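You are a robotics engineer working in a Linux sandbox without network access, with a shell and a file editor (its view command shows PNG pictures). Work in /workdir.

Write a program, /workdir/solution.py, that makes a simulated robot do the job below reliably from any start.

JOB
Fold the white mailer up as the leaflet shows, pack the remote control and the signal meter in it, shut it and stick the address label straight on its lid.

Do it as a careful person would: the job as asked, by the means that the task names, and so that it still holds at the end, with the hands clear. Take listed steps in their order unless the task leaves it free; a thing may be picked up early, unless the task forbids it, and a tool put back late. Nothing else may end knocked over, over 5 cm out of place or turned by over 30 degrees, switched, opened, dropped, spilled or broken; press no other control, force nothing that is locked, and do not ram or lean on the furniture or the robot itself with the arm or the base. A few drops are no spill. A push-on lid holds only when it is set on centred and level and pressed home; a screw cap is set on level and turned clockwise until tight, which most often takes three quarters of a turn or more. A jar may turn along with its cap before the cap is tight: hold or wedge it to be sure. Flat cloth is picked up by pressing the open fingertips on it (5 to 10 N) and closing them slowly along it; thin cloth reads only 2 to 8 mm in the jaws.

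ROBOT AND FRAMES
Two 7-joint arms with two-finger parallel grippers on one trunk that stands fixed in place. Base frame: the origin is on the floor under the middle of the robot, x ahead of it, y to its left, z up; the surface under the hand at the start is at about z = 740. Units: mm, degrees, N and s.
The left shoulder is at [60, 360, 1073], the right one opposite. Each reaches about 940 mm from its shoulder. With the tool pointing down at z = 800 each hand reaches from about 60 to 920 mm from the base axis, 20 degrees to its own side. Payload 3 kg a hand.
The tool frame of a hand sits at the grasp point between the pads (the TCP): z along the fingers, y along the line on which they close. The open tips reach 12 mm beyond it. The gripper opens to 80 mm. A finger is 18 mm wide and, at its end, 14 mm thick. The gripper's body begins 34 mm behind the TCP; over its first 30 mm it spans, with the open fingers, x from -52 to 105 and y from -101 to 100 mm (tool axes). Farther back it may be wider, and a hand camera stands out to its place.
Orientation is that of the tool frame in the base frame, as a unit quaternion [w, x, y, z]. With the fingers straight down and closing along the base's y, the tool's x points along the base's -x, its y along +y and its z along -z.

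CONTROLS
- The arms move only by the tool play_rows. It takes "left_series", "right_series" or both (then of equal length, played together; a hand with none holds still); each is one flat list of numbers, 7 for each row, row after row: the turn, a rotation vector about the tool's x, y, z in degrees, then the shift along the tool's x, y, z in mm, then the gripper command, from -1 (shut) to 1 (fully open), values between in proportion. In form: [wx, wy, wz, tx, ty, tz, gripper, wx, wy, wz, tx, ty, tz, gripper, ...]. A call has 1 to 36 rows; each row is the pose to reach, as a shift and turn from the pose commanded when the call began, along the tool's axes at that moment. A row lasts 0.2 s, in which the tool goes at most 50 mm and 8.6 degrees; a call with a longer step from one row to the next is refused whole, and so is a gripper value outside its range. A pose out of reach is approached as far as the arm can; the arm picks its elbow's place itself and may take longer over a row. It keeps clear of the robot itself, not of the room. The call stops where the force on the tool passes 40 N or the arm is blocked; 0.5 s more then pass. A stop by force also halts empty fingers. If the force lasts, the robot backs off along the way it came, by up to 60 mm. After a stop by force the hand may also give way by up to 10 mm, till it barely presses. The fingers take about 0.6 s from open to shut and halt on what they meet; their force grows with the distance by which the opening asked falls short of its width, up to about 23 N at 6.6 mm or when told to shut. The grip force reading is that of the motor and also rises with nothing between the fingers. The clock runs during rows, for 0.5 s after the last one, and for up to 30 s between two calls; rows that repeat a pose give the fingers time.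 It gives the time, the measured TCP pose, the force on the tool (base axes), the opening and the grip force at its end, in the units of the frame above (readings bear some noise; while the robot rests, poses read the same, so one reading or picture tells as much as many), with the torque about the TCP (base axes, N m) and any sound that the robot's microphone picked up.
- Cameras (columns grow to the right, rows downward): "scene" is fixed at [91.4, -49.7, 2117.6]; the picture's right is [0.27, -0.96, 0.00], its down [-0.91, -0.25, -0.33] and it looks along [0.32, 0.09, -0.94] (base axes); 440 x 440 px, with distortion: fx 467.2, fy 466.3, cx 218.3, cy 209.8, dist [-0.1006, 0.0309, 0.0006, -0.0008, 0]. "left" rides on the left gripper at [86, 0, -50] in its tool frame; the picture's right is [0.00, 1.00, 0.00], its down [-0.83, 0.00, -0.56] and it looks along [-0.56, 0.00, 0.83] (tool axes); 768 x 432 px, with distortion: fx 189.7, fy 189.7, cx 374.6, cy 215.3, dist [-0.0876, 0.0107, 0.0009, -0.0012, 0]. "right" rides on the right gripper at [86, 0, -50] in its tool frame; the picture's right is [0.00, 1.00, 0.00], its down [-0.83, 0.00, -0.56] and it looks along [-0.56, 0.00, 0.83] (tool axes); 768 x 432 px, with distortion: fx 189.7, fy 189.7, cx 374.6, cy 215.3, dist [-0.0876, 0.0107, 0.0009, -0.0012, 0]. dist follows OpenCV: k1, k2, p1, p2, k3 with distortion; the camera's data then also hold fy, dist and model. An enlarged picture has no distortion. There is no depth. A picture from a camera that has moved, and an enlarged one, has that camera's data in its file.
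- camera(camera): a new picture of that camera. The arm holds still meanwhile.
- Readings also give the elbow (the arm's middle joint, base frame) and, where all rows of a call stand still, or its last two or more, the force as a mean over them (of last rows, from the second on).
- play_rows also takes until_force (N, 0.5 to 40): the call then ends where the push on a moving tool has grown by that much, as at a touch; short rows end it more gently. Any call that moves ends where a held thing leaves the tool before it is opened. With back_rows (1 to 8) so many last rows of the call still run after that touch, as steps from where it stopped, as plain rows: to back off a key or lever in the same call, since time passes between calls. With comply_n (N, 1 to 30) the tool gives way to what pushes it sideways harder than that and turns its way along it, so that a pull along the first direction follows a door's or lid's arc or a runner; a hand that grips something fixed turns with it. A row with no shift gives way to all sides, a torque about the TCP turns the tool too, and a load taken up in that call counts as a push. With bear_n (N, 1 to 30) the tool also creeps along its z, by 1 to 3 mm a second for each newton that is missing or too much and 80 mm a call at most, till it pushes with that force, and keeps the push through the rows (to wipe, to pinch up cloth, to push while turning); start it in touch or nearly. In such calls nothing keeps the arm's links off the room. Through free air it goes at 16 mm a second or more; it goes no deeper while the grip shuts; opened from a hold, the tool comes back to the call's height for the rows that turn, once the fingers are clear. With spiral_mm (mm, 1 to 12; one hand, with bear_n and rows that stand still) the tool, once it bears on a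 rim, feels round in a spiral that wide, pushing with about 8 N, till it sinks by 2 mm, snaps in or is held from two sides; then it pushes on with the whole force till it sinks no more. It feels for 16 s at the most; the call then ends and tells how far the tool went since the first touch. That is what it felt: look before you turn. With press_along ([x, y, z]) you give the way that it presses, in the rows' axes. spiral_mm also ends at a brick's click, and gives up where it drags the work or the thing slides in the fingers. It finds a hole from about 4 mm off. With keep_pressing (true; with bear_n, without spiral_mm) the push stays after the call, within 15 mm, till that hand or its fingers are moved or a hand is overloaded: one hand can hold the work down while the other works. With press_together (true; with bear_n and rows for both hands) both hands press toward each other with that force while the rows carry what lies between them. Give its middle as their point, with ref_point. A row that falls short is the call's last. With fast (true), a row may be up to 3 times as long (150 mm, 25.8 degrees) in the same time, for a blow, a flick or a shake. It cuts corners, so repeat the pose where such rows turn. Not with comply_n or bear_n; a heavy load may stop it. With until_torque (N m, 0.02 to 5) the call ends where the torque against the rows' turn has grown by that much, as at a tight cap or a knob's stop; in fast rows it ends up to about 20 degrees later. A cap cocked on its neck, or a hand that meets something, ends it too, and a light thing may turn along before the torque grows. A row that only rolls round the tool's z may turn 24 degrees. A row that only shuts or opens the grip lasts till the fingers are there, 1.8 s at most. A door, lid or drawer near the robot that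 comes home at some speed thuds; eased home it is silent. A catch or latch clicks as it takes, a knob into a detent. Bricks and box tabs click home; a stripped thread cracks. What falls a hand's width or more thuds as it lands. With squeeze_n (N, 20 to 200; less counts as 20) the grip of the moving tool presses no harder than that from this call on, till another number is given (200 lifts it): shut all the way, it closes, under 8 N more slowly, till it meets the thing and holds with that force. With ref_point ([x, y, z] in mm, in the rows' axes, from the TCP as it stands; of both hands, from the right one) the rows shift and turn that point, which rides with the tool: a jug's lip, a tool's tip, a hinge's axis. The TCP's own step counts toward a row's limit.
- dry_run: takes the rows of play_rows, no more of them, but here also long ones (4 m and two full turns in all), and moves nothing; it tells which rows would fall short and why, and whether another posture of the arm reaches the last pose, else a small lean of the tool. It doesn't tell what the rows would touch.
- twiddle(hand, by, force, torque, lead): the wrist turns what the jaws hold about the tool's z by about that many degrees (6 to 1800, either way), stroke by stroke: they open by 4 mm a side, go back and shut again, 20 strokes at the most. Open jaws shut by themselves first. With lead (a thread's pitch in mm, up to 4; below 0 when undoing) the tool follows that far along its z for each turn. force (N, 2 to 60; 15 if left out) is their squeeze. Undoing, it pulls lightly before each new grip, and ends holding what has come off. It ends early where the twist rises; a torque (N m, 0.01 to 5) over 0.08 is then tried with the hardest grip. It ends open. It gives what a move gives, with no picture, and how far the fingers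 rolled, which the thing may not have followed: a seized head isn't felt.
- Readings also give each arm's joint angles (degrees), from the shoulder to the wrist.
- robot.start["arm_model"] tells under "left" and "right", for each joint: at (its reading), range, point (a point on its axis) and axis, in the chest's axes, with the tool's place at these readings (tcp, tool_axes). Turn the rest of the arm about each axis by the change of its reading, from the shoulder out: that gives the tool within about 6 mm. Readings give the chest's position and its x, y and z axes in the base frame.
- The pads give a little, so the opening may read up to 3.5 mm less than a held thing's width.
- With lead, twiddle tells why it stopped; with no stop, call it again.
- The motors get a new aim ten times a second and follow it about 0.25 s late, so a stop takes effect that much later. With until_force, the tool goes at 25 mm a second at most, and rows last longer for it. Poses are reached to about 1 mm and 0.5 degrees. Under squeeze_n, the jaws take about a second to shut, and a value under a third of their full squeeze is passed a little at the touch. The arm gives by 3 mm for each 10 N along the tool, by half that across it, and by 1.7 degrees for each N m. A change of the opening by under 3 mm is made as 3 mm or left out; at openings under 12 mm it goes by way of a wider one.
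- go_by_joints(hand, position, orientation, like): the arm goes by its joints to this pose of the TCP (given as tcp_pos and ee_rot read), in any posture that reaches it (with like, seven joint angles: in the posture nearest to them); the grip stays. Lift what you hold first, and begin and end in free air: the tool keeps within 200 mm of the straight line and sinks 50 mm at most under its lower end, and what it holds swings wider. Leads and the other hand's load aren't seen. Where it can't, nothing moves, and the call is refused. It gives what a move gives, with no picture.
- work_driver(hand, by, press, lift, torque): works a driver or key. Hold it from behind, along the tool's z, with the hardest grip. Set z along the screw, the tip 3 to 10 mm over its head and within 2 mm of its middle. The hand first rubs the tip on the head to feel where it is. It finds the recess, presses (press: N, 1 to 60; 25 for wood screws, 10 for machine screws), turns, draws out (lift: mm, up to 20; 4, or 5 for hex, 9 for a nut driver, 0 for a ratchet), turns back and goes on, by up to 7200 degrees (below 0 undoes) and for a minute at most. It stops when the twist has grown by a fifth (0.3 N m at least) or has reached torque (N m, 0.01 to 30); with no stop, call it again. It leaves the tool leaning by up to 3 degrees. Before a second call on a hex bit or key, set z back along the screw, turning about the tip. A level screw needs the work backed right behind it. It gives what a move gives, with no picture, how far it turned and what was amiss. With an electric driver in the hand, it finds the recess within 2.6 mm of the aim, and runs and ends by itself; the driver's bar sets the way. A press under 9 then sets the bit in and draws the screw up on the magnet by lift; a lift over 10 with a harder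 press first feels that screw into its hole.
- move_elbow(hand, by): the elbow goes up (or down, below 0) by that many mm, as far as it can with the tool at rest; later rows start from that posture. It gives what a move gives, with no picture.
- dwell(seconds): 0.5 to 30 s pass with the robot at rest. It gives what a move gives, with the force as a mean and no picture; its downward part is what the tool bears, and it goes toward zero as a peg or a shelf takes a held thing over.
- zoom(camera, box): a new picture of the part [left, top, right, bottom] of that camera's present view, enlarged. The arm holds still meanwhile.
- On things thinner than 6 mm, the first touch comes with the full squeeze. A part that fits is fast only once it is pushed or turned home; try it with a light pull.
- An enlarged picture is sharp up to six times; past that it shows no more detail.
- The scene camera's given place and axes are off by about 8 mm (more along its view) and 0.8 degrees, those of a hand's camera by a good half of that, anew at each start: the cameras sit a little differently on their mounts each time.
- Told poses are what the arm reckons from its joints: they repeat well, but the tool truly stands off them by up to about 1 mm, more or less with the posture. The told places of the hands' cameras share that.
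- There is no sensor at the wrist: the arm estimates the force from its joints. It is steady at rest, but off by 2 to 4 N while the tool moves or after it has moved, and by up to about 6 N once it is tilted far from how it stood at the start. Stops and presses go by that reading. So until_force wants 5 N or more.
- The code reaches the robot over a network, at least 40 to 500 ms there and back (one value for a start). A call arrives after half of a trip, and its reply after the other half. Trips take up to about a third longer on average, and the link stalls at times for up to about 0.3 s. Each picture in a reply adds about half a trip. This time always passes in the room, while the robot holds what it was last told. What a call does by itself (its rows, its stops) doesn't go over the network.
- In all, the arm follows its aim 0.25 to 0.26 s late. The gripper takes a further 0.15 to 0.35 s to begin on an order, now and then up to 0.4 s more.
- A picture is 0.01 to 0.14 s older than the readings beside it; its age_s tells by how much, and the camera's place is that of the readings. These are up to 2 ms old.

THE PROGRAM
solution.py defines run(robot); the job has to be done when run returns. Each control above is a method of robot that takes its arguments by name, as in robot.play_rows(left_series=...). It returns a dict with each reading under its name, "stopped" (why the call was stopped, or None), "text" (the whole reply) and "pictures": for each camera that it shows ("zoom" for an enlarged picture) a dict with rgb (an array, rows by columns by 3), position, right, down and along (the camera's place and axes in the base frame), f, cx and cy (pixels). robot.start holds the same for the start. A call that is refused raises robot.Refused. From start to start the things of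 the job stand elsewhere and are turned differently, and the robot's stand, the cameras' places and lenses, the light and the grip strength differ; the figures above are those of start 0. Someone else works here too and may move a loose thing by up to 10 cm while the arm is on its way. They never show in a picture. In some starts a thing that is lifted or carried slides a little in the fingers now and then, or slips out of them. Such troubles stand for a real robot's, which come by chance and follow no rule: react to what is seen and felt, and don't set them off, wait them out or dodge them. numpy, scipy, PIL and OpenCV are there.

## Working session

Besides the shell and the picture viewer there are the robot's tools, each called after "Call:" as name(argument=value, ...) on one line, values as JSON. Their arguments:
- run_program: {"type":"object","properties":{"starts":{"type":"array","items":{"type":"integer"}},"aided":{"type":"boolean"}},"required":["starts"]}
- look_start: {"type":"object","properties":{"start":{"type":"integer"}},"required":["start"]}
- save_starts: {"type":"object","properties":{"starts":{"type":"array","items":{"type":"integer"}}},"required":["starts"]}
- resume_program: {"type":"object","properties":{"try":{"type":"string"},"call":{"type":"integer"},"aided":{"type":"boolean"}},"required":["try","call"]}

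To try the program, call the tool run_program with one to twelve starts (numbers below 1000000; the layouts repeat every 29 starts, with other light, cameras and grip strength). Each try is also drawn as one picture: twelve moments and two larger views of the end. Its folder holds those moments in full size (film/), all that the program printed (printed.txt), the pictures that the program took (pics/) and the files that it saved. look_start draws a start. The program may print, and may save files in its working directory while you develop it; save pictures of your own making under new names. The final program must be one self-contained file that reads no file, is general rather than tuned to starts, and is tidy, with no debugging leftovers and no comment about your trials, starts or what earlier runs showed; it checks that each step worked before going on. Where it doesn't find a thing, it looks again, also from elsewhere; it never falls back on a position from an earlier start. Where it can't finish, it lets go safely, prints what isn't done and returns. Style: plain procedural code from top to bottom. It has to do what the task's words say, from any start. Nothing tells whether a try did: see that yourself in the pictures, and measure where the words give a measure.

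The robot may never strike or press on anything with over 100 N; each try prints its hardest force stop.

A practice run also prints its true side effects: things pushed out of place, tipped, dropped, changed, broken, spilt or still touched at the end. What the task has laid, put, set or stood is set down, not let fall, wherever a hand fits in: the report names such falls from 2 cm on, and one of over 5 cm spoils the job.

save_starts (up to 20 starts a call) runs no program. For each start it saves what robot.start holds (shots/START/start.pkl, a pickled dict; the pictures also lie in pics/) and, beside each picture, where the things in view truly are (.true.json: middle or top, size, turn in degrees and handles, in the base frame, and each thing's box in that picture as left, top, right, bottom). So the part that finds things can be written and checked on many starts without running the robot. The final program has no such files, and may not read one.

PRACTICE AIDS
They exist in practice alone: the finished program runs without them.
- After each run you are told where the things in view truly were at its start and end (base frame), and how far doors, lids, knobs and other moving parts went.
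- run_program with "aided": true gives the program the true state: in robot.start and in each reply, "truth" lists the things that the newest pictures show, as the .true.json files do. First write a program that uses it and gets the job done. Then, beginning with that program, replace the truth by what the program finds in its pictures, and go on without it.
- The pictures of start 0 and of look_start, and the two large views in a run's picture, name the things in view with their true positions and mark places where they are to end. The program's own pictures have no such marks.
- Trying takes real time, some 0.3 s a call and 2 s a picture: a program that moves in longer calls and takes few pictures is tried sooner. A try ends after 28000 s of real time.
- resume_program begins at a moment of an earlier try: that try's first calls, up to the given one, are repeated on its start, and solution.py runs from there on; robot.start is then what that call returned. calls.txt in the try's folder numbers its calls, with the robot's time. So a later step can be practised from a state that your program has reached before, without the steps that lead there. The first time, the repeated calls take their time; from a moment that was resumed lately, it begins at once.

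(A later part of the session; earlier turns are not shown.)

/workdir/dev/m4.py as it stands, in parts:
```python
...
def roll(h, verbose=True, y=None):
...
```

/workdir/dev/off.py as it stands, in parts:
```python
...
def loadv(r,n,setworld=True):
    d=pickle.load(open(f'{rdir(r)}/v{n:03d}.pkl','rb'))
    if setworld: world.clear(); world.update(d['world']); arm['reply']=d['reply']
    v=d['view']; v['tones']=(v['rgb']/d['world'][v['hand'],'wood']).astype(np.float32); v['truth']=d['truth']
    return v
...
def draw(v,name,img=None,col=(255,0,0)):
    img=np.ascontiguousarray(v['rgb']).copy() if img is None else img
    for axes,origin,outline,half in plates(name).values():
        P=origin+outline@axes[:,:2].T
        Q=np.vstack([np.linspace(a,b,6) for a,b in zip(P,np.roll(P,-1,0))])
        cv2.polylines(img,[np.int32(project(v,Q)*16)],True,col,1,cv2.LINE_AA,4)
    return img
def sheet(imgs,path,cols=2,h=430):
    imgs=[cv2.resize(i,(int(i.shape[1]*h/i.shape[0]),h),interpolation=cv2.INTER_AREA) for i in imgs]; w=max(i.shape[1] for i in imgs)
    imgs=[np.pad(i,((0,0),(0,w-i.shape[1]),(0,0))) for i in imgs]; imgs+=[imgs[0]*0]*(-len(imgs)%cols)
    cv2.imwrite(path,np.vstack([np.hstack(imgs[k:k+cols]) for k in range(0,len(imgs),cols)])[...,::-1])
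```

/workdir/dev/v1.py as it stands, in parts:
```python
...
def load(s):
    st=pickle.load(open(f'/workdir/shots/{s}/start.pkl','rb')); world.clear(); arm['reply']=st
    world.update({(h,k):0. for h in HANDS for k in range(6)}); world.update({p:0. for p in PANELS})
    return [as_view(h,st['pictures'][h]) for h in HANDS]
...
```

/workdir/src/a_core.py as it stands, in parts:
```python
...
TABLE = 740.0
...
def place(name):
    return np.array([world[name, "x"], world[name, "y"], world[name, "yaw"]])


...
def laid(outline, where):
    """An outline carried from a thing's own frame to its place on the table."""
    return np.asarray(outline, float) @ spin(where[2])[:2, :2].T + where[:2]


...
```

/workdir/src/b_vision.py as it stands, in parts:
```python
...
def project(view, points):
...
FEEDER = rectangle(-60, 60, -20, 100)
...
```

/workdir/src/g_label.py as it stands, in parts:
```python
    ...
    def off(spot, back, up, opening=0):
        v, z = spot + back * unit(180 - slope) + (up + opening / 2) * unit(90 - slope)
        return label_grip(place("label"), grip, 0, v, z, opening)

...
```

View /tmp/a.png

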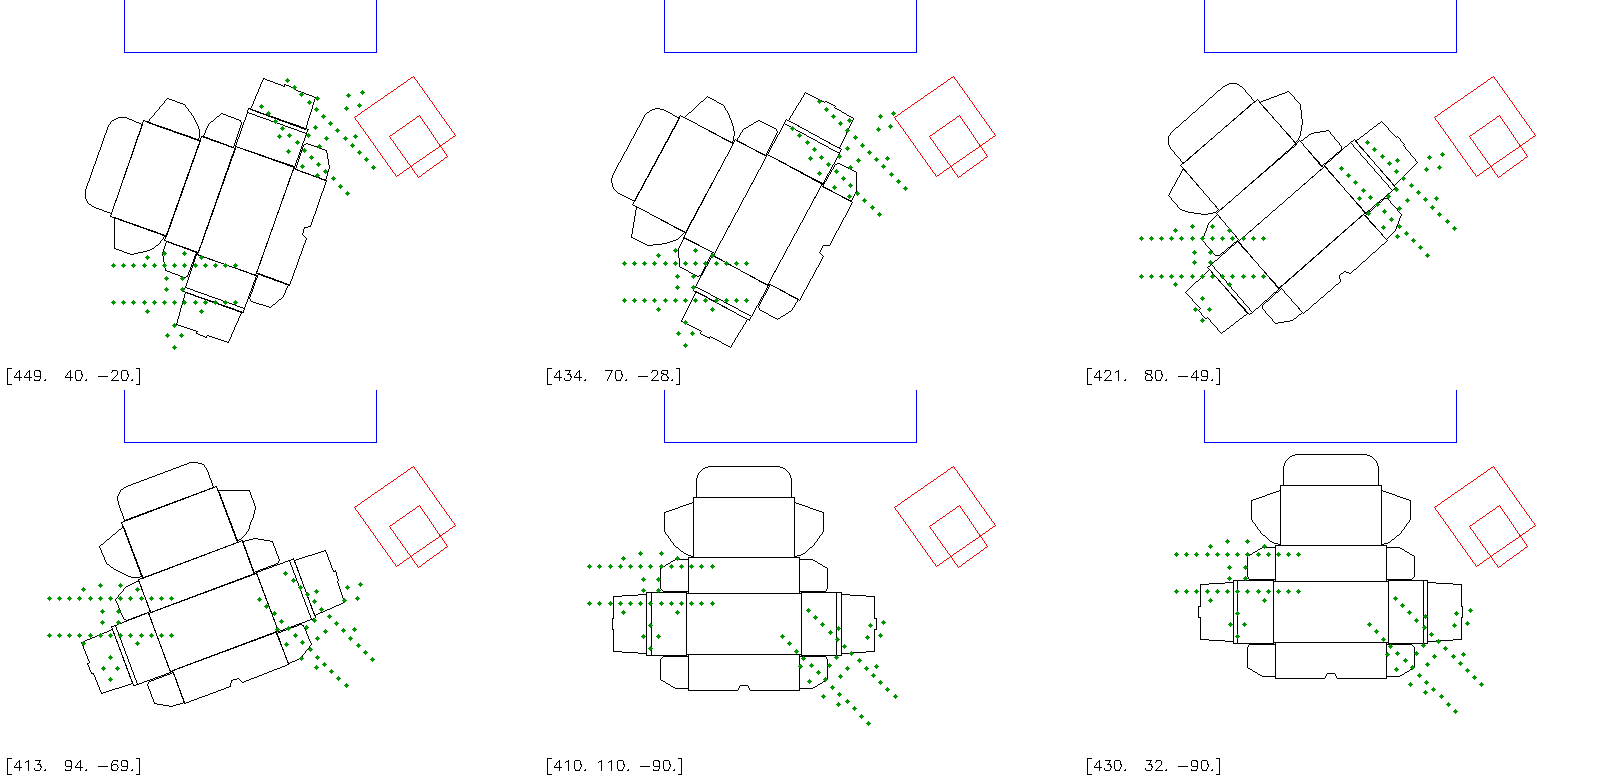

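```bash
cd /workdir; python - <<'EOF'
import json,glob
for f in glob.glob('shots/20/pics/*.true.json')[:3]:
    d=json.load(open(f)); 
    for t in (d if isinstance(d,list) else d.get('things',d)):
        if 'feeder' in t['name'] or 'label' in t['name']: print(t)
EOF
cat > /tmp/a.py <<'EOF'
exec(open('/workdir/dev/off.py').read())
ims=[]
for n in (567,568):
    v=loadv('104_start78',n); im=draw(v,'label')
    for z in (0,75):
        P=np.c_[laid(FEEDER,place('label')),np.full(4,TABLE+z)]; Q=np.vstack([np.linspace(a,b,6) for a,b in zip(P,np.roll(P,-1,0))]); cv2.polylines(im,[np.int32(project(v,Q))],True,(0,255,0))
    ims.append(im)
ims.append(cv2.imread('/workdir/runs/104_start78/film/03_141s.png')[...,::-1])
sheet(ims,'/tmp/a.png',3,400)
EOF
python /tmp/a.py;  dev/L 104_start71 "step 7" "END" 260 | cut -c1-230 | head -150 | grep -v "edge_on\|feel_table"
```

```text
{'name': 'address label', 'centre': [558.0, -246.0, 815.0], 'size': [60.0, 84.0, 0.0], 'yaw': -54.0, 'tilt': 0, 'foot_top_z': [814.0, 816.0]}
{'name': 'label feeder', 'centre': [591.0, -222.0, 777.0], 'size': [120.0, 118.0, 75.0], 'yaw': -54.0, 'tilt': 0, 'foot_top_z': [740.0, 815.0]}
{'name': 'address label', 'centre': [558.0, -246.0, 815.0], 'size': [60.0, 84.0, 0.0], 'yaw': -54.0, 'tilt': 0, 'foot_top_z': [814.0, 816.0], 'box': [240, 184, 303, 238]}
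{'name': 'label feeder', 'centre': [591.0, -222.0, 777.0], 'size': [120.0, 118.0, 75.0], 'yaw': -54.0, 'tilt': 0, 'foot_top_z': [740.0, 815.0], 'box': [247, 172, 344, 261]}
{'name': 'address label', 'centre': [558.0, -246.0, 815.0], 'size': [60.0, 84.0, 0.0], 'yaw': -54.0, 'tilt': 0, 'foot_top_z': [814.0, 816.0], 'box': [48, 200, 103, 239]}
{'name': 'label feeder', 'centre': [591.0, -222.0, 777.0], 'size': [120.0, 118.0, 75.0], 'yaw': -54.0, 'tilt': 0, 'foot_top_z': [740.0, 815.0], 'box': [63, 188, 161, 259]}
[370] #### step 7 rolling a side wall
[374] drag:1116 | r [30 -53.8 75.6] F[1.3 0 1.5] w26.2 q[51 28 5 126 27 11 -51] 
[375] drag:1117 | r [30.1 -53.3 42.3] F[0.8 2.5 1.6] w26.2 q[49 33 8 124 28 8 -53] 
[376] pinch_card:1106 | r [30.1 -53.2 42.4] F[0.2 1.2 2.8] w2.9 q[49 33 8 124 28 8 -53] front=90 box@[0.7 -2 2]-0
[377] drag:1119 | r [38.3 54.1 42.1] F[1.7 -0.5 3.5] w2.9 q[37 38 8 112 24 19 -68] back=76 lid=-81 box@[0.7 100.5 2]10
[378] drag:1121 | r [30.4 -53 42.1] F[1.9 -1.1 2.7] w21.8 q[37 38 8 112 24 19 -68] 
[379] drag:1122 | r [30.2 -52.9 90] F[1.3 -0.9 0.7] w21.8 q[38 32 8 114 22 23 -66] 
[385] == fit_box cpu 0.3 [565.4 135.4 -90.2] share 0.85 box err uv[-0.4 0.4] yaw -0.2 (age 0) front=92 back=76/76 lid=-81/-81 tuck=70/65 lw=91/89 lfe=90/86 lbe=90/88 lt=-4 rw=93/90 rfe=88/86 rbe=90/88
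[389] roll_side:1357 | l [-64 -53.3 74.8] F[0.9 0.1 -3.1] w36.5 q[-48 32 56 143 -27 18 -62] 
[390] roll_side:1358 | l [-63.8 -53.2 37.5] F[0.3 0.4 -1.8] w36.5 q[-40 36 47 141 -31 14 -60] 
[391] pinch_card:1106 | l [-64.1 -53.3 37.7] F[0.1 0.5 -1.5] w2.9 q[-40 36 47 141 -31 14 -60] 
[396] pry_up:1196 | r [232.2 -30.2 1.6] F[2.4 -0.2 2] w0.0 q[29 33 0 126 0 20 29] 
[402] pry_up:1198 | r [209.9 -29.2 44.7] F[9 0.6 6.9] w0.0 q[31 28 0 125 0 26 31] rt=12 ri=36
[403] pry_up:1201 | r [235.7 -30.4 2.4] F[0.5 -0.2 2.4] w0.0 q[29 33 0 127 0 20 29] rt=-0 ri=14 box@[0.5 -1.4 2]0
[404] curl_side:1335 | r [179.6 -30.2 81.3] F[3.7 2.1 3.9] w11.8 q[33 25 0 123 0 32 34] ro=30 rt=14 ri=40
[405] curl_side:1338 | r [70.6 -30.3 85] F[3.5 -2.3 7.4] w11.8 q[1 39 40 120 33 10 -1] rfe=90 rbe=90 ro=90
[406] curl_side:1344 | r [63.3 -30.4 69.9] F[0.7 0.3 1.5] w12.0 q[45 36 -3 106 2 38 41] rt=54 ri=34
[407] roll_side:1364 | r [122.6 -30.6 65.4] F[-0.1 0.1 4.7] w69.6 q[10 33 27 124 32 14 1] rfe=87 rbe=88 ro=64 rt=51
[408] persist:176 | r [115 -24.6 52.4] F[0.9 -0.4 3.9] w62.9 q[0 40 37 122 38 10 -10] rt=61 ri=40
[409] persist:176 | r [80.8 -16.5 55] F[2 -0.4 4.8] w36.5 q[37 36 3 111 13 27 28] rfe=89 rbe=92 ro=89 rt=65
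[410] persist:176 | r [82.5 -7.2 42.6] F[1.6 -0.4 5.5] w31.2 q[41 39 -2 106 8 32 33] rt=67 ri=66
[411] persist:176 | r [87.5 -0 31.7] F[3.3 -0.5 5.4] w21.1 q[43 42 -4 103 5 35 36] rbe=90 rt=59 ri=101
[412] persist:176 | r [90.9 -0.3 31.6] F[0.2 -2.7 3.4] w14.9 q[43 41 -4 104 6 35 35] rt=56 ri=112
[413] seat_tab:1380 | r [85.5 -0.4 22.4] F[0 -0.3 3.4] w27.8 q[43 43 -4 102 5 35 36] ri=100
[414] seat_tab:1383 | r [92.4 0 22.4] F[1.3 0 0.5] w8.9 q[43 42 -4 104 5 34 36] back=78 ro=90 rt=58 ri=121
[415] seat_tab:1387 | r [91.8 -0.1 22.7] F[-2.8 -1 3.4] w15.1 q[43 42 -4 104 5 34 35] rt=51
[416] seat_tab:1389 | r [92.2 0.1 22.5] F[0.1 0.1 1.9] w10.6 q[43 42 -4 104 5 34 35] rt=55
[417] seat_tab:1390 | r [92.1 0.6 19.3] F[3.8 -3.8 14.9] w10.3 q[43 43 -4 104 5 34 35] 
[418] seat_tab:1391 | r [92 0.8 19.2] F[1.1 -2.6 14.1] w15.4 q[43 43 -4 104 5 33 35] rt=57 ri=117
[419] seat_tab:1394 | r [94 0.9 18.6] F[4.8 -2.6 18.9] w15.4 q[45 43 -6 102 3 36 37] back=80 rt=63 ri=114
[420] seat_tab:1394 | r [94.3 1.2 18.3] F[6.5 -4.3 23.3] w15.4 q[45 44 -7 101 3 37 38] rt=66 ri=112
[421] seat_tab:1394 | r [93.2 1.7 18.3] F[4.6 -2 22.2] w15.4 q[45 44 -6 102 3 36 38] rt=69 ri=108
[422] seat_tab:1395 | r [92.8 -0.2 22.7] F[0.1 -0.4 1.1] w15.4 q[43 42 -4 104 5 34 36] rt=62 ri=111
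[423] seat_tab:1383 | r [92.7 0.1 22.8] F[3.3 -0.8 1.5] w9.1 q[43 42 -4 104 5 34 36] rt=60 ri=120
[424] seat_tab:1387 | r [92.5 0.1 23] F[-0.4 -1.5 1.6] w15.1 q[43 42 -4 104 5 34 36] ri=115
[425] seat_tab:1389 | r [92.8 0.3 22.7] F[3.4 -0.4 4.4] w9.1 q[43 42 -4 104 5 34 36] ri=119
[426] seat_tab:1390 | r [92.6 0.6 18.5] F[3.1 -0.7 14.4] w9.6 q[43 43 -4 104 5 34 36] rt=66 ri=114
[427] seat_tab:1391 | r [92.1 0.7 18.1] F[2.4 -2 13.7] w15.6 q[43 43 -4 103 5 34 36] rt=69 ri=106
[428] seat_tab:1394 | r [92.7 1 18.1] F[4.2 -2.7 19.7] w16.1 q[44 43 -6 102 4 36 38] 
[429] seat_tab:1394 | r [92.8 1.2 18.3] F[2.7 -5.1 20.9] w16.1 q[45 44 -7 101 3 37 38] back=81
[430] seat_tab:1394 | r [92.6 1.2 18.3] F[1.1 -0.9 20] w15.6 q[45 44 -6 102 3 37 38] 
[431] seat_tab:1395 | r [93.7 -0.3 22.6] F[-1.7 -2 1] w15.6 q[43 42 -4 104 5 34 36] rt=64 ri=111
[432] seat_tab:1383 | r [93 0.2 22.5] F[2.5 1 1.2] w9.1 q[43 42 -4 104 5 34 36] rt=60 ri=119
[433] seat_tab:1387 | r [92.8 0.1 22.6] F[-1.4 0.2 3] w15.1 q[43 42 -4 104 5 34 36] ri=114
[434] seat_tab:1389 | r [93.1 0.3 21.9] F[0.7 -0.2 2.2] w10.1 q[43 42 -4 104 5 34 36] ri=118
[435] seat_tab:1390 | r [92.7 0.6 18.4] F[2.8 -2.6 13.7] w10.8 q[43 43 -4 104 5 34 36] rt=68 ri=110
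[436] seat_tab:1391 | r [92.3 0.7 18.2] F[1.1 -2.8 14.1] w14.6 q[43 43 -4 104 5 33 36] ri=106
[437] seat_tab:1394 | r [93 1.1 18.3] F[2.1 -3.4 20.7] w15.4 q[44 43 -6 102 3 36 37] 
[438] seat_tab:1394 | r [93.3 1 18.1] F[0.9 -1.7 21.5] w15.6 q[45 44 -7 101 2 37 39] rfe=91
[439] seat_tab:1394 | r [92.8 1.1 18] F[3.1 -3.5 25.5] w14.9 q[45 44 -6 102 3 37 38] 
[440] seat_tab:1395 | r [93.4 -0 22.7] F[-1 -1 1.5] w14.9 q[42 42 -4 104 5 34 35] rfe=90 rt=64 ri=111
[441] seat_tab:1383 | r [92.6 0.1 22.7] F[4.1 0.3 1.1] w8.9 q[42 42 -4 103 5 35 36] rt=61 ri=119
[442] seat_tab:1387 | r [92.4 -0 22.9] F[-0 0.2 1.2] w15.1 q[42 42 -4 103 5 35 36] ri=114
[443] seat_tab:1389 | r [92.9 0.4 22.5] F[3.1 0.3 3] w9.1 q[42 42 -4 103 5 35 36] ri=119
[444] seat_tab:1390 | r [93 0.6 18.4] F[4.9 -2.1 13.7] w9.6 q[43 43 -4 103 5 34 36] rt=68 ri=112
[445] seat_tab:1391 | r [92.5 0.9 18.2] F[2.3 -0.8 13] w15.6 q[42 43 -4 104 5 33 36] ri=107
[446] seat_tab:1394 | r [93.3 1 18.3] F[3.3 -3.9 16.6] w15.8 q[44 43 -6 102 4 36 37] 
[447] seat_tab:1394 | r [93.4 1.4 18] F[4.6 -5.6 20.2] w16.1 q[45 44 -6 101 2 37 38] 
[448] seat_tab:1394 | r [92.7 1.6 17.9] F[6 -3.8 22.4] w15.6 q[45 44 -6 102 3 36 38] rt=70
[449] seat_tab:1395 | r [93.5 -0.6 22.7] F[-0.2 -0.9 1.4] w15.6 q[43 42 -4 104 5 34 36] rt=64 ri=110
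[450] seat_tab:1398 | r [92.5 -0.7 90.3] F[0.3 -0.4 1] w39.6 q[43 34 -5 106 4 40 36] rfe=86 rbe=86 ro=52 rt=39 ri=72
[451] roll_side:1372 | l [-64.2 -53.5 119.7] F[1.8 0.2 -3.6] w30.0 q[-59 28 69 144 -21 24 -64] 
[458] == fit_box cpu 1.0 [564.6 135.3 -90.4] share 0.85 box err uv[-0.3 0.6] yaw -0.4 (age 0) front=92 back=81/81 lid=-81/-81 tuck=70/65 lw=91/89 lfe=90 lbe=90/88 lt=-4 rw=92/90 rfe=88 rbe=90/86 ro=52/52 rt=52/39 ri=58/72
[462] roll_side:1357 | l [-63.5 -53.4 74.7] F[2.2 0.3 -1.1] w36.5 q[-48 32 56 143 -27 19 -62] 
[463] roll_side:1358 | l [-64.2 -52.9 37.6] F[2.2 0.7 -1.6] w36.5 q[-40 36 47 141 -31 14 -60] 
[464] pinch_card:1106 | l [-64.2 -52.9 37.8] F[2.1 1 -1.5] w2.9 q[-40 36 47 141 -31 14 -60] 
[465] roll_side:1361 | r [131.6 -30.2 60.6] F[-0.3 -0.9 1.4] w69.6 q[-4 38 40 125 43 10 -15] 
[466] persist:176 | r [121.4 -24.1 49.7] F[1.4 1.5 1.8] w62.6 q[-12 46 48 123 46 8 -24] 
[467] persist:176 | r [80.8 -16.3 55] F[-1.1 -0.9 1] w36.2 q[38 36 2 111 14 27 27] rfe=90 rbe=89 ro=90
[468] persist:176 | r [82.7 -6.9 41.2] F[1.5 0.4 3.1] w30.7 q[42 39 -3 106 9 32 33] back=80 rt=48 ri=89
[469] persist:176 | r [87 -0.1 31.1] F[0.5 -1.5 3.1] w22.3 q[44 42 -6 103 6 35 35] rt=54 ri=104
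[470] persist:176 | r [91.5 -0.3 30.9] F[3.5 -1.7 1.3] w12.2 q[44 41 -6 104 6 35 35] rt=56 ri=117
[471] seat_tab:1380 | r [85.4 0.2 22.6] F[0.5 -0.6 1.3] w28.3 q[44 43 -6 103 6 35 35] rt=54 ri=102
[472] seat_tab:1383 | r [93.1 -0.2 22.2] F[1.9 2.8 3.2] w8.9 q[44 42 -6 104 6 34 35] rt=59 ri=120
[473] seat_tab:1387 | r [92.7 -0.1 22.7] F[-2.3 0.6 2.5] w15.1 q[44 42 -6 104 6 34 35] ri=115
[474] seat_tab:1389 | r [93.1 0.2 22.4] F[0.8 1.4 4.5] w9.1 q[44 42 -6 104 6 34 35] ri=119
[475] seat_tab:1390 | r [92.8 0.5 18.7] F[4.2 0.1 15.8] w9.4 q[44 43 -6 104 6 34 35] rt=62 ri=117
[476] seat_tab:1391 | r [92.2 0.7 18.4] F[3 -2 14.7] w15.6 q[44 43 -5 104 7 33 35] rt=65 ri=110
[477] seat_tab:1394 | r [93.8 0.9 18.2] F[5.9 -4.9 20.5] w15.4 q[45 43 -7 103 5 36 37] rt=69 ri=108
[478] seat_tab:1394 | r [94.4 1.1 18.3] F[3.5 -3.1 21] w15.8 q[46 44 -8 102 4 37 38] 
[479] seat_tab:1394 | r [94 1.1 18.2] F[4.3 -3.1 23.6] w15.6 q[46 43 -8 102 4 36 37] 
[480] seat_tab:1395 | r [93.4 -0.9 22.5] F[-1.7 0.9 1.2] w15.6 q[44 42 -5 104 7 34 35] rt=64
[481] seat_tab:1383 | r [92.9 0.1 22.5] F[0.6 0.1 3] w8.9 q[44 42 -5 104 6 34 35] rt=61 ri=118
[482] seat_tab:1387 | r [92.7 -0 22.5] F[-2.9 -1.3 3] w15.1 q[44 42 -5 104 6 34 35] rt=59 ri=114
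[483] seat_tab:1389 | r [93.2 0.1 22.3] F[1 -0.2 2.3] w9.1 q[44 42 -5 104 6 35 35] ri=119
[484] seat_tab:1390 | r [92.8 1 18.5] F[4.3 -1.6 12.9] w9.6 q[44 43 -5 104 6 34 35] rt=66 ri=113
[485] seat_tab:1391 | r [92.3 1.1 18.1] F[2.5 -0.2 11.4] w15.6 q[44 43 -5 104 6 33 35] rt=69 ri=106
[486] seat_tab:1394 | r [92.9 1.5 18.2] F[2.4 -1.1 18.4] w15.8 q[46 43 -7 102 5 36 37] back=81
[487] seat_tab:1394 | r [93.3 1.5 18.2] F[1.4 -1.1 20.1] w16.1 q[46 44 -8 102 4 37 38] 
[488] seat_tab:1394 | r [92.6 1.5 18.1] F[1.7 -2 24.1] w15.6 q[46 44 -7 102 4 36 37] 
[489] seat_tab:1395 | r [94.2 -0.1 22.8] F[-0.7 -3.5 2.2] w15.6 q[44 42 -5 104 6 34 35] rt=64 ri=112
[490] seat_tab:1383 | r [93.1 1 22.1] F[2.3 -0.2 2.9] w8.9 q[44 42 -5 104 6 34 35] rt=62 ri=118
[491] seat_tab:1387 | r [93.6 0.6 22.5] F[-1.9 -1.2 1.4] w15.1 q[44 42 -5 104 6 34 35] rt=59 ri=115
[492] seat_tab:1389 | r [93.5 0.7 22.4] F[0.6 0.4 -0.4] w9.4 q[44 42 -5 104 6 34 35] rt=61 ri=118
[493] seat_tab:1390 | r [92.5 0.9 18.3] F[2.5 -2.2 14.4] w10.1 q[44 43 -5 104 6 34 35] rt=68 ri=111
[494] seat_tab:1391 | r [91.9 1 18.1] F[0.7 -0.6 12.5] w14.9 q[44 43 -5 104 6 33 35] ri=107
[495] seat_tab:1394 | r [92.6 1.2 18.2] F[4.2 -3.5 16.5] w15.4 q[45 43 -7 102 5 36 37] 
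[496] seat_tab:1394 | r [93.1 1.4 18.2] F[2.2 -2.8 18.3] w15.6 q[46 44 -8 102 4 37 38] 
[497] seat_tab:1394 | r [92.9 1.6 18.2] F[4.1 -6.4 23.9] w15.1 q[46 44 -7 102 4 36 38] 
[498] seat_tab:1395 | r [93.6 -0.3 22.7] F[-1.6 0.6 0.6] w15.1 q[44 42 -5 104 6 34 35] rt=64 ri=111
[499] seat_tab:1383 | r [93.1 0.2 22.8] F[1.3 0.1 1.7] w9.1 q[44 42 -5 104 6 35 35] rt=61 ri=119
[500] seat_tab:1387 | r [93 0.1 22.8] F[-1.4 0.2 2.1] w15.1 q[44 42 -5 104 6 35 35] ri=114
[501] seat_tab:1389 | r [93.4 0.3 22.7] F[1.4 0.3 2.2] w9.1 q[44 42 -5 104 6 35 35] ri=119
[502] seat_tab:1390 | r [92.8 0.7 18.2] F[5.1 -2.3 13.3] w9.6 q[44 43 -5 104 6 34 35] rt=67 ri=112
[503] seat_tab:1391 | r [92.5 1 17.9] F[0.9 -1.1 12.5] w14.6 q[44 43 -5 104 6 33 35] rt=69 ri=107
[504] seat_tab:1394 | r [93.1 1.3 18] F[2.8 -3.4 17.6] w15.1 q[45 43 -7 102 5 36 37] 
[505] seat_tab:1394 | r [93.5 1.5 18.2] F[1.7 -3.3 20.7] w15.4 q[46 44 -8 102 4 37 38] rfe=91
[506] seat_tab:1394 | r [92.9 1.6 18.1] F[2.9 -3.6 23.9] w14.6 q[46 44 -7 102 4 36 38] 
[507] seat_tab:1395 | r [93.8 -0.5 22.6] F[-1.1 -0.9 2.1] w14.9 q[44 42 -5 104 6 34 35] rfe=90 rt=64 ri=111
[508] seat_tab:1398 | r [92.5 -0.1 90.2] F[0.4 -0.4 0.2] w39.8 q[44 34 -6 106 5 40 36] rfe=86 rbe=86 ro=52 rt=39 ri=72
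[509] roll_side:1372 | l [-64.5 -53.1 119.7] F[3 0.2 -3] w30.0 q[-59 28 69 144 -22 24 -64] 
[516] == fit_box cpu 0.9 [563.6 135.1 -90.7] share 0.84 box err uv[-1.1 0.6] yaw -0.7 (age 0) front=92 back=81/81 lid=-81/-81 tuck=69/65 lw=91/89 lfe=90 lbe=90/88 lt=-5 rw=92/90 rfe=88 rbe=90/86 ro=51/52 rt=50/39 ri=59/72
[520] roll_side:1357 | l [-63.7 -53.3 75] F[1.3 1.6 -1.3] w35.8 q[-48 32 56 143 -26 19 -62] 
[521] roll_side:1358 | l [-64.2 -53.2 38] F[1.9 -0.9 -0.3] w35.8 q[-40 36 47 141 -30 14 -60] 
[522] pinch_card:1106 | l [-64.3 -53.2 38.1] F[1.8 -0.8 -0.2] w2.9 q[-40 36 47 142 -30 14 -60] box@[1.1 -1.6 2]-0
[523] roll_side:1361 | r [131.2 -30 59.6] F[3.2 -1 2.4] w69.8 q[-5 38 41 125 42 10 -15] 
[524] persist:176 | r [122.5 -23.3 49.2] F[0.1 -1.6 1.3] w61.9 q[-14 47 49 123 45 7 -24] 
[525] persist:176 | r [80.7 -16.3 55] F[1.4 -1.2 2.8] w36.2 q[38 36 2 112 14 27 28] rfe=90 rbe=89 ro=90
[526] persist:176 | r [83 -7.2 41.4] F[0.3 0.5 3.6] w30.7 q[42 39 -3 107 9 32 33] back=80 rt=48 ri=89
[527] persist:176 | r [86.9 -0.4 31.5] F[1.2 -0.6 3] w22.1 q[44 41 -5 104 6 35 36] rt=55 ri=103
[528] persist:176 | r [91.1 0.3 31.2] F[1.6 -0.9 2.5] w12.7 q[44 41 -5 104 6 35 35] rt=57 ri=116
[529] seat_tab:1380 | r [85.6 0.1 23] F[-2 -0.3 1] w27.8 q[44 42 -5 103 6 34 36] rt=54 ri=102
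[530] seat_tab:1383 | r [92.5 0.5 22.5] F[2.7 -0.3 1.5] w9.1 q[44 42 -5 104 6 34 35] rt=60 ri=120
[531] seat_tab:1387 | r [91.9 -0.1 22.8] F[-0.3 -0.4 1.5] w15.1 q[44 42 -5 104 6 34 35] ri=114
[532] seat_tab:1389 | r [92.9 -0 22.4] F[3.1 -0.2 0] w9.4 q[44 42 -5 104 6 34 36] ri=119
[533] seat_tab:1390 | r [92.2 0.9 18.8] F[5.7 -1 14.2] w9.6 q[44 43 -5 104 6 34 36] rt=62 ri=117
[534] seat_tab:1391 | r [91.6 1 18.5] F[2.8 -2.8 13.4] w14.9 q[44 43 -5 104 6 33 35] rt=65 ri=110
[535] seat_tab:1394 | r [93.4 1.2 18.5] F[3.3 -4.1 19] w14.6 q[46 43 -7 103 4 36 37] rt=69
[536] seat_tab:1394 | r [93.6 1.4 18.5] F[4.9 -4.6 21.1] w14.9 q[46 44 -8 102 4 37 38] back=81
[537] seat_tab:1394 | r [93 1.5 18.4] F[5.2 -5.1 23.8] w14.6 q[46 43 -7 102 4 36 38] ri=108
[538] seat_tab:1395 | r [93 -0.2 22.7] F[-1.5 -1.5 0.5] w14.9 q[44 42 -5 104 6 34 36] rt=64
[539] seat_tab:1383 | r [92.9 0 22.7] F[1.5 1.4 3.4] w8.9 q[44 42 -5 104 6 34 36] rt=61 ri=119
[540] seat_tab:1387 | r [92.5 -0.2 22.8] F[-2.1 0.5 3.8] w15.1 q[44 42 -5 104 6 34 36] ri=113
[541] seat_tab:1389 | r [93.1 0.2 22.7] F[1.4 1.8 2.5] w9.1 q[44 42 -5 104 6 34 36] ri=119
[542] seat_tab:1390 | r [92.7 1 18.7] F[3.7 -0.6 14.8] w9.6 q[44 43 -5 104 6 34 36] rt=65 ri=114
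[543] seat_tab:1391 | r [92.3 1.2 18.2] F[0.5 -0.9 13.4] w15.4 q[44 43 -5 104 6 33 35] rt=69 ri=107
[544] seat_tab:1394 | r [92.9 1.5 18.3] F[3.9 -2.9 17] w15.8 q[45 43 -7 103 5 36 37] 
[545] seat_tab:1394 | r [93.1 1.7 18.3] F[3.9 -2.2 22.2] w16.1 q[46 44 -7 102 4 37 38] 
[546] seat_tab:1394 | r [92.7 1.8 18.3] F[5.1 -4.6 24.7] w15.6 q[46 43 -7 102 4 36 38] 
[547] seat_tab:1395 | r [93.4 -0.2 22.6] F[-2.5 -1.5 1.8] w15.6 q[44 42 -5 104 6 34 35] rt=64 ri=110
[548] seat_tab:1383 | r [92.8 0.3 22.7] F[2.1 1 2.5] w8.9 q[44 42 -5 104 6 34 36] rt=61 ri=119
```

View /tmp/a.png

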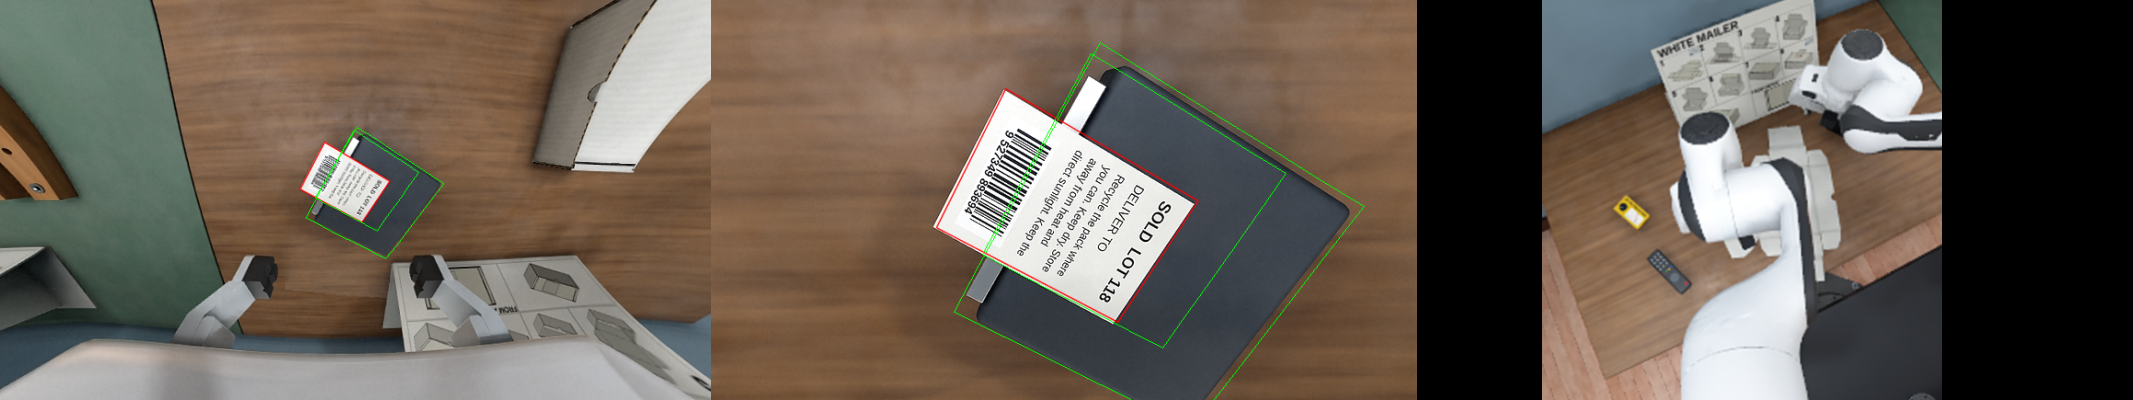

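```bash
cd /workdir; dev/L 104_start71 "step 4" "step 7" 300 | grep "back=\|step\|TROUBLE" | sed 's/ q\[[^]]*\]//g' | cut -c1-200; echo; for s in 24 7 27 64; do echo == $s; dev/L 104_start$s "step 7" "step 8" 300 | grep "seat_tab\|back=" | sed 's/ q\[[^]]*\]//g' | cut -c1-130 | head -14; done
```

```text
[260] #### step 4 raising the back wall
[288] raise_back_wall:1277 | l [-86.4 26.6 52] F[-1.5 -5.2 16] w2.9 back=138 lid=-124 lw=78 lbe=-6 rbe=-6 box@[-0 -2.9 1]1
[289] edge_on:199 | l [-86.4 24.5 48.6] F[-1.4 -6.3 16.4] w2.9 back=142 lid=-128 lbe=-14 rbe=-14
[290] edge_on:199 | l [-86.3 23.9 46.8] F[-1.8 -5.7 17.1] w2.9 back=144 lid=-131 lbe=-19 rbe=-19
[291] edge_on:199 | l [-86.1 22.6 43.6] F[-2.8 -5.1 17.8] w2.9 back=147 lid=-135 lbe=-27 rbe=-27
[292] edge_on:199 | l [-86.2 21.7 41.1] F[-3.1 -4.4 17.9] w2.9 back=149 lid=-138 lbe=-35 rbe=-35
[293] dwel raise_back_wall:1280 | l [-86.1 21.3 39.5] F[-0.7 -6 14.9] w2.9 | r [47.7 -15.2 6.7] F[2.1 -1.4 25.8] w79.9 back=151 lid=-140 lbe=-44 rbe=-44
[294] raise_back_wall:1281 | l [-85 74 72.3] F[1 0.4 -3.6] w2.9 STOP row 7 (right hand): the arm was blocked; the commanded pose back=88 lid=-78 lw=89 lbe=-22 rbe=-22 box@[0.9 -2.7 3]-0t1
[294] TROUBLE a move was stopped: stopped in row 7 (right hand): the arm was blocked; the commanded pose is now the measured one achieve:1813 raise_back_wall:1281 go:170 move:162
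[295] recover:1798 | l [-84.9 74 74] F[1.5 -0.5 -2.8] w26.9 STOP row 1 (left hand): the arm was blocked (hand on something o back=83
[302] == fit_box cpu 1.2 [466.5 153 -99.8] share 0.89 box err uv[-0.1 0.5] yaw 0.2 (age 0) front=85 back=83/83 lid=-78/-78 tuck=69/66 lw=91/89 lfe=-14/-14 lbe=-22/-22 rw=93/90 rfe=-14 rbe=-22/-22
[302] #### step 5 folding the ears in
[314] fold_ears:1308 | r [61.1 31.8 32.2] F[4.3 -4.4 5.7] w2.4 back=88 rbe=146 box@[0.9 0.7 1]1
[315] edge_on:199 | r [60.9 33.7 33] F[9.9 -4.9 7.7] w3.4 back=86
[316] edge_on:199 | r [60.6 35.4 33.4] F[9.5 -6.5 9.5] w4.6 back=84
[317] edge_on:199 | r [60 37 33.9] F[12.9 -9.7 12.8] w6.0 back=81 rbe=148
[319] fold_ears:1311 | r [92.1 15.3 109.7] F[0.2 0.4 1] w30.2 back=83 rbe=88
[336] == fit_box cpu 1.0 [466 153.2 -99.5] share 0.90 box err uv[-0.2 0] yaw -0.5 (age 0) front=89 back=82/83 lid=-78/-78 tuck=69/66 lw=91/89 lfe=-14/-14 lbe=-22/-22 rw=93/90 rfe=88/86 rbe=90/88
[336] #### step 6 folding the ears in
[348] fold_ears:1308 | l [-60.1 32.4 32.4] F[-0.4 -4.3 1] w2.4 back=89 lbe=146
[349] edge_on:199 | l [-59.9 34 33.1] F[-2.6 -7.9 4.8] w3.1 back=87
[350] edge_on:199 | l [-59.5 35.7 33.7] F[-4.4 -11.4 4.2] w4.6 back=84
[351] edge_on:199 | l [-59.2 37.8 34.3] F[-5.4 -10.7 6.7] w5.8 back=82 lbe=148
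[370] == fit_box cpu 1.0 [466 152.4 -99.6] share 0.92 box err uv[-0.4 -0] yaw -0.6 (age 0) front=91 back=82/83 lid=-78/-79 tuck=69/65 lw=91/89 lfe=90/86 lbe=90/88 rw=93/90 rfe=88 rbe=90/88
[370] #### step 7 rolling a side wall

== 24
[306] persist:176 | r [115.6 -23.9 52.5] F[-1.4 2.1 4.1] w61.5 back=80 ro=61 rt=67 ri=36
[311] seat_tab:1380 | r [85.3 0.3 22.7] F[-1.1 -0.3 3] w28.6 rbe=89 rt=72 ri=84
[312] seat_tab:1383 | r [92.6 0.1 22] F[1.5 1.4 2.1] w9.2 rt=69 ri=111
[313] seat_tab:1387 | r [92.4 0.1 22.1] F[-2.2 -0.2 2.9] w15.3 ri=104
[314] seat_tab:1389 | r [92.9 0.4 21.8] F[0.7 0.8 1.4] w9.9 ri=110
[315] seat_tab:1390 | r [92.8 0.4 17.3] F[3 -2.6 15.3] w10.2 rt=75 ri=104
[316] seat_tab:1391 | r [91.9 0.6 16.9] F[-0.5 -0 12.9] w15.0 back=82 rt=78 ri=101
[317] seat_tab:1394 | r [93.4 1.1 16.2] F[3.1 -1.3 17.1] w15.0 click rt=84 ri=95
[318] seat_tab:1394 | r [93.9 1.1 15.7] F[4.7 -0.1 21.6] w15.0 rt=89 ri=90
[319] seat_tab:1394 | r [93.3 1.2 15.6] F[5 -3.3 24.1] w15.0 back=84 rt=91 ri=88
[320] seat_tab:1395 | r [93.6 0.2 21.7] F[-1.4 1.5 1.5] w15.0 back=88
[321] seat_tab:1398 | r [92 0.3 90] F[-0.8 1.8 0.8] w40.1 
[329] == fit_box cpu 1.1 [440 114.9 -92.9] share 0.91 box err uv[-0.9 -0.1] yaw 0.1 (age 0) front=93 back=88/88 lid=-78/-78 tuck=7
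== 7
[316] feel_table:212 | r [236 -30.1 0.4] F[2.2 -2 4.7] w0.0 back=79
[333] seat_tab:1380 | r [86 -0.3 23.2] F[0.4 0.1 1.7] w28.4 ri=89
[334] seat_tab:1383 | r [92.4 0.4 22.3] F[0.8 -0 0.5] w9.4 ri=111
[335] seat_tab:1387 | r [92.1 0.3 22.3] F[-0.9 -0.6 0.3] w15.5 rt=67 ri=107
[336] seat_tab:1389 | r [92.2 0.4 22.2] F[1.4 0.3 0.1] w10.1 ri=111
[337] seat_tab:1390 | r [91.8 0.7 17.9] F[4 -1.5 16.1] w10.4 back=81 rt=69 ri=110
[338] seat_tab:1391 | r [91.7 0.8 17.9] F[1.1 -3 16] w15.1 ro=90
[339] seat_tab:1394 | r [93.6 1.1 18] F[3 -4 21.3] w15.1 rbe=90
[340] seat_tab:1394 | r [94.3 1.3 18.1] F[2.6 -4.5 21.3] w15.8 
[341] seat_tab:1394 | r [93.8 1.5 18.1] F[2.1 -4.4 19.8] w15.1 
[342] seat_tab:1395 | r [93.3 0.3 22.6] F[0.8 0.2 0.5] w15.1 
[343] seat_tab:1383 | r [92.3 0.2 22.4] F[1 -1 0.2] w9.4 ri=111
[344] seat_tab:1387 | r [92.1 0.1 22.5] F[-0.3 -2.2 -0.1] w15.5 ri=106
[345] seat_tab:1389 | r [92.2 0.2 22.4] F[0.8 -0.1 -0.1] w9.7 ri=110
== 27
[328] feel_table:211 | r [236.1 -30 40.2] F[-0.3 2.1 0] w0.0 back=82
[341] curl_side:1335 | r [179 -30.1 81] F[1.4 0.8 0] w11.8 back=81 ro=30 rt=14 ri=40
[350] seat_tab:1380 | r [85.8 -0.4 21.8] F[1.7 0.6 2] w27.8 ri=84
[351] seat_tab:1383 | r [92.3 -0.1 21.7] F[2 1.4 0.2] w9.2 ro=90 rt=69 ri=111
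[352] seat_tab:1387 | r [92.1 -0.2 21.7] F[0.5 0.8 0.2] w15.5 ri=104
[353] seat_tab:1389 | r [92.3 -0.1 21.7] F[2.1 1.9 -0.3] w9.2 ri=110
[354] seat_tab:1390 | r [91.9 0.3 17.4] F[3.3 -0.1 15] w10.0 rt=75 ri=104
[355] seat_tab:1391 | r [91.8 0.4 16.9] F[0.5 -1.4 13.6] w14.8 click rt=80 ri=99
[356] seat_tab:1394 | r [92.8 0.5 15.9] F[3 -2 17.6] w14.8 back=83 rt=88 ri=91
[357] seat_tab:1394 | r [93.7 0.8 15.9] F[3.7 -1 19] w14.8 rt=90 ri=89
[358] seat_tab:1394 | r [92.9 0.5 15.6] F[4.2 -3.1 21.6] w14.8 rt=92 ri=87
[359] seat_tab:1395 | r [93.1 0.2 21.8] F[-0.1 1 -0.4] w14.8 back=88
[360] seat_tab:1398 | r [92 0.4 89.3] F[0.3 0.5 0.4] w40.0 
[368] == fit_box cpu 1.2 [438.5 23.6 -92.6] share 0.94 box err uv[0.4 0.6] yaw 0.4 (age 0) front=93 back=88/88 lid=-78/-78 tuck=68
== 64
[296] feel_table:211 | r [235 -29.7 6.1] F[-0.9 -0.2 2.5] w0.0 back=81
[315] seat_tab:1380 | r [85.9 0.1 22.8] F[-3.5 0.9 1.6] w28.5 rt=73 ri=86
[316] seat_tab:1383 | r [92 -0.3 22.5] F[-3.5 1.1 1.3] w9.2 rt=69 ri=111
[317] seat_tab:1387 | r [91.8 -0.3 22.5] F[-3.7 1.1 1.2] w15.4 ri=106
[318] seat_tab:1389 | r [91.8 -0.3 22.4] F[-2.2 1.3 0.9] w9.4 rbe=90 ri=110
[319] seat_tab:1390 | r [91.1 0.8 17.7] F[1.5 -0.4 16.4] w9.9 rt=73 ri=106
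[320] seat_tab:1391 | r [91.1 1.1 17.1] F[-0.5 -1 15.6] w15.0 rt=78 ri=102
[321] seat_tab:1394 | r [92.5 1.1 16.7] F[-0.3 -0.8 15.9] w15.0 click ro=90 rt=83 ri=96
[322] seat_tab:1394 | r [93.4 1.5 15.9] F[1.3 -2.2 19.2] w15.0 back=84 rt=89 ri=90
[323] seat_tab:1394 | r [92.3 1.2 15.6] F[0.2 -0.4 20.8] w15.0 rt=92 ri=88
[324] seat_tab:1395 | r [93.7 0.3 22.9] F[-1.7 -0.3 0.7] w15.0 back=88
[325] seat_tab:1398 | r [92.5 0.1 89.9] F[-0.1 -0.1 1.2] w40.0 
[333] == fit_box cpu 1.2 [441 79.1 -90.2] share 0.95 box err uv[-0.1 -0] yaw -0.2 (age 0) front=93 back=88/88 lid=-80/-80 tuck=70/
```

```bash
cd /workdir; cat > /tmp/a.py <<'EOF'
exec(open('/workdir/dev/off.py').read())
ims=[]
for n in (384,385,457,458):
    v=loadv('104_start71',n); ims.append(v['rgb'])
sheet(ims,'/tmp/a.png',2,400)
EOF
python /tmp/a.py; ls runs/104_start71/film; grep -n "^\[4[0-5]0 " runs/104_start71/log.txt | cut -c1-30
```

```text
00_0s.png
01_46s.png
02_92s.png
03_145s.png
04_209s.png
05_289s.png
06_449s.png
07_620s.png
08_771s.png
09_902s.png
10_1113s.png
11_1290s.png
460:[400 788s] play edge_on:19
470:[410 822s] play persist:17
480:[420 844s] play seat_tab:1
490:[430 869s] play seat_tab:1
500:[440 890s] play seat_tab:1
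510:[450 910s] play seat_tab:1
```

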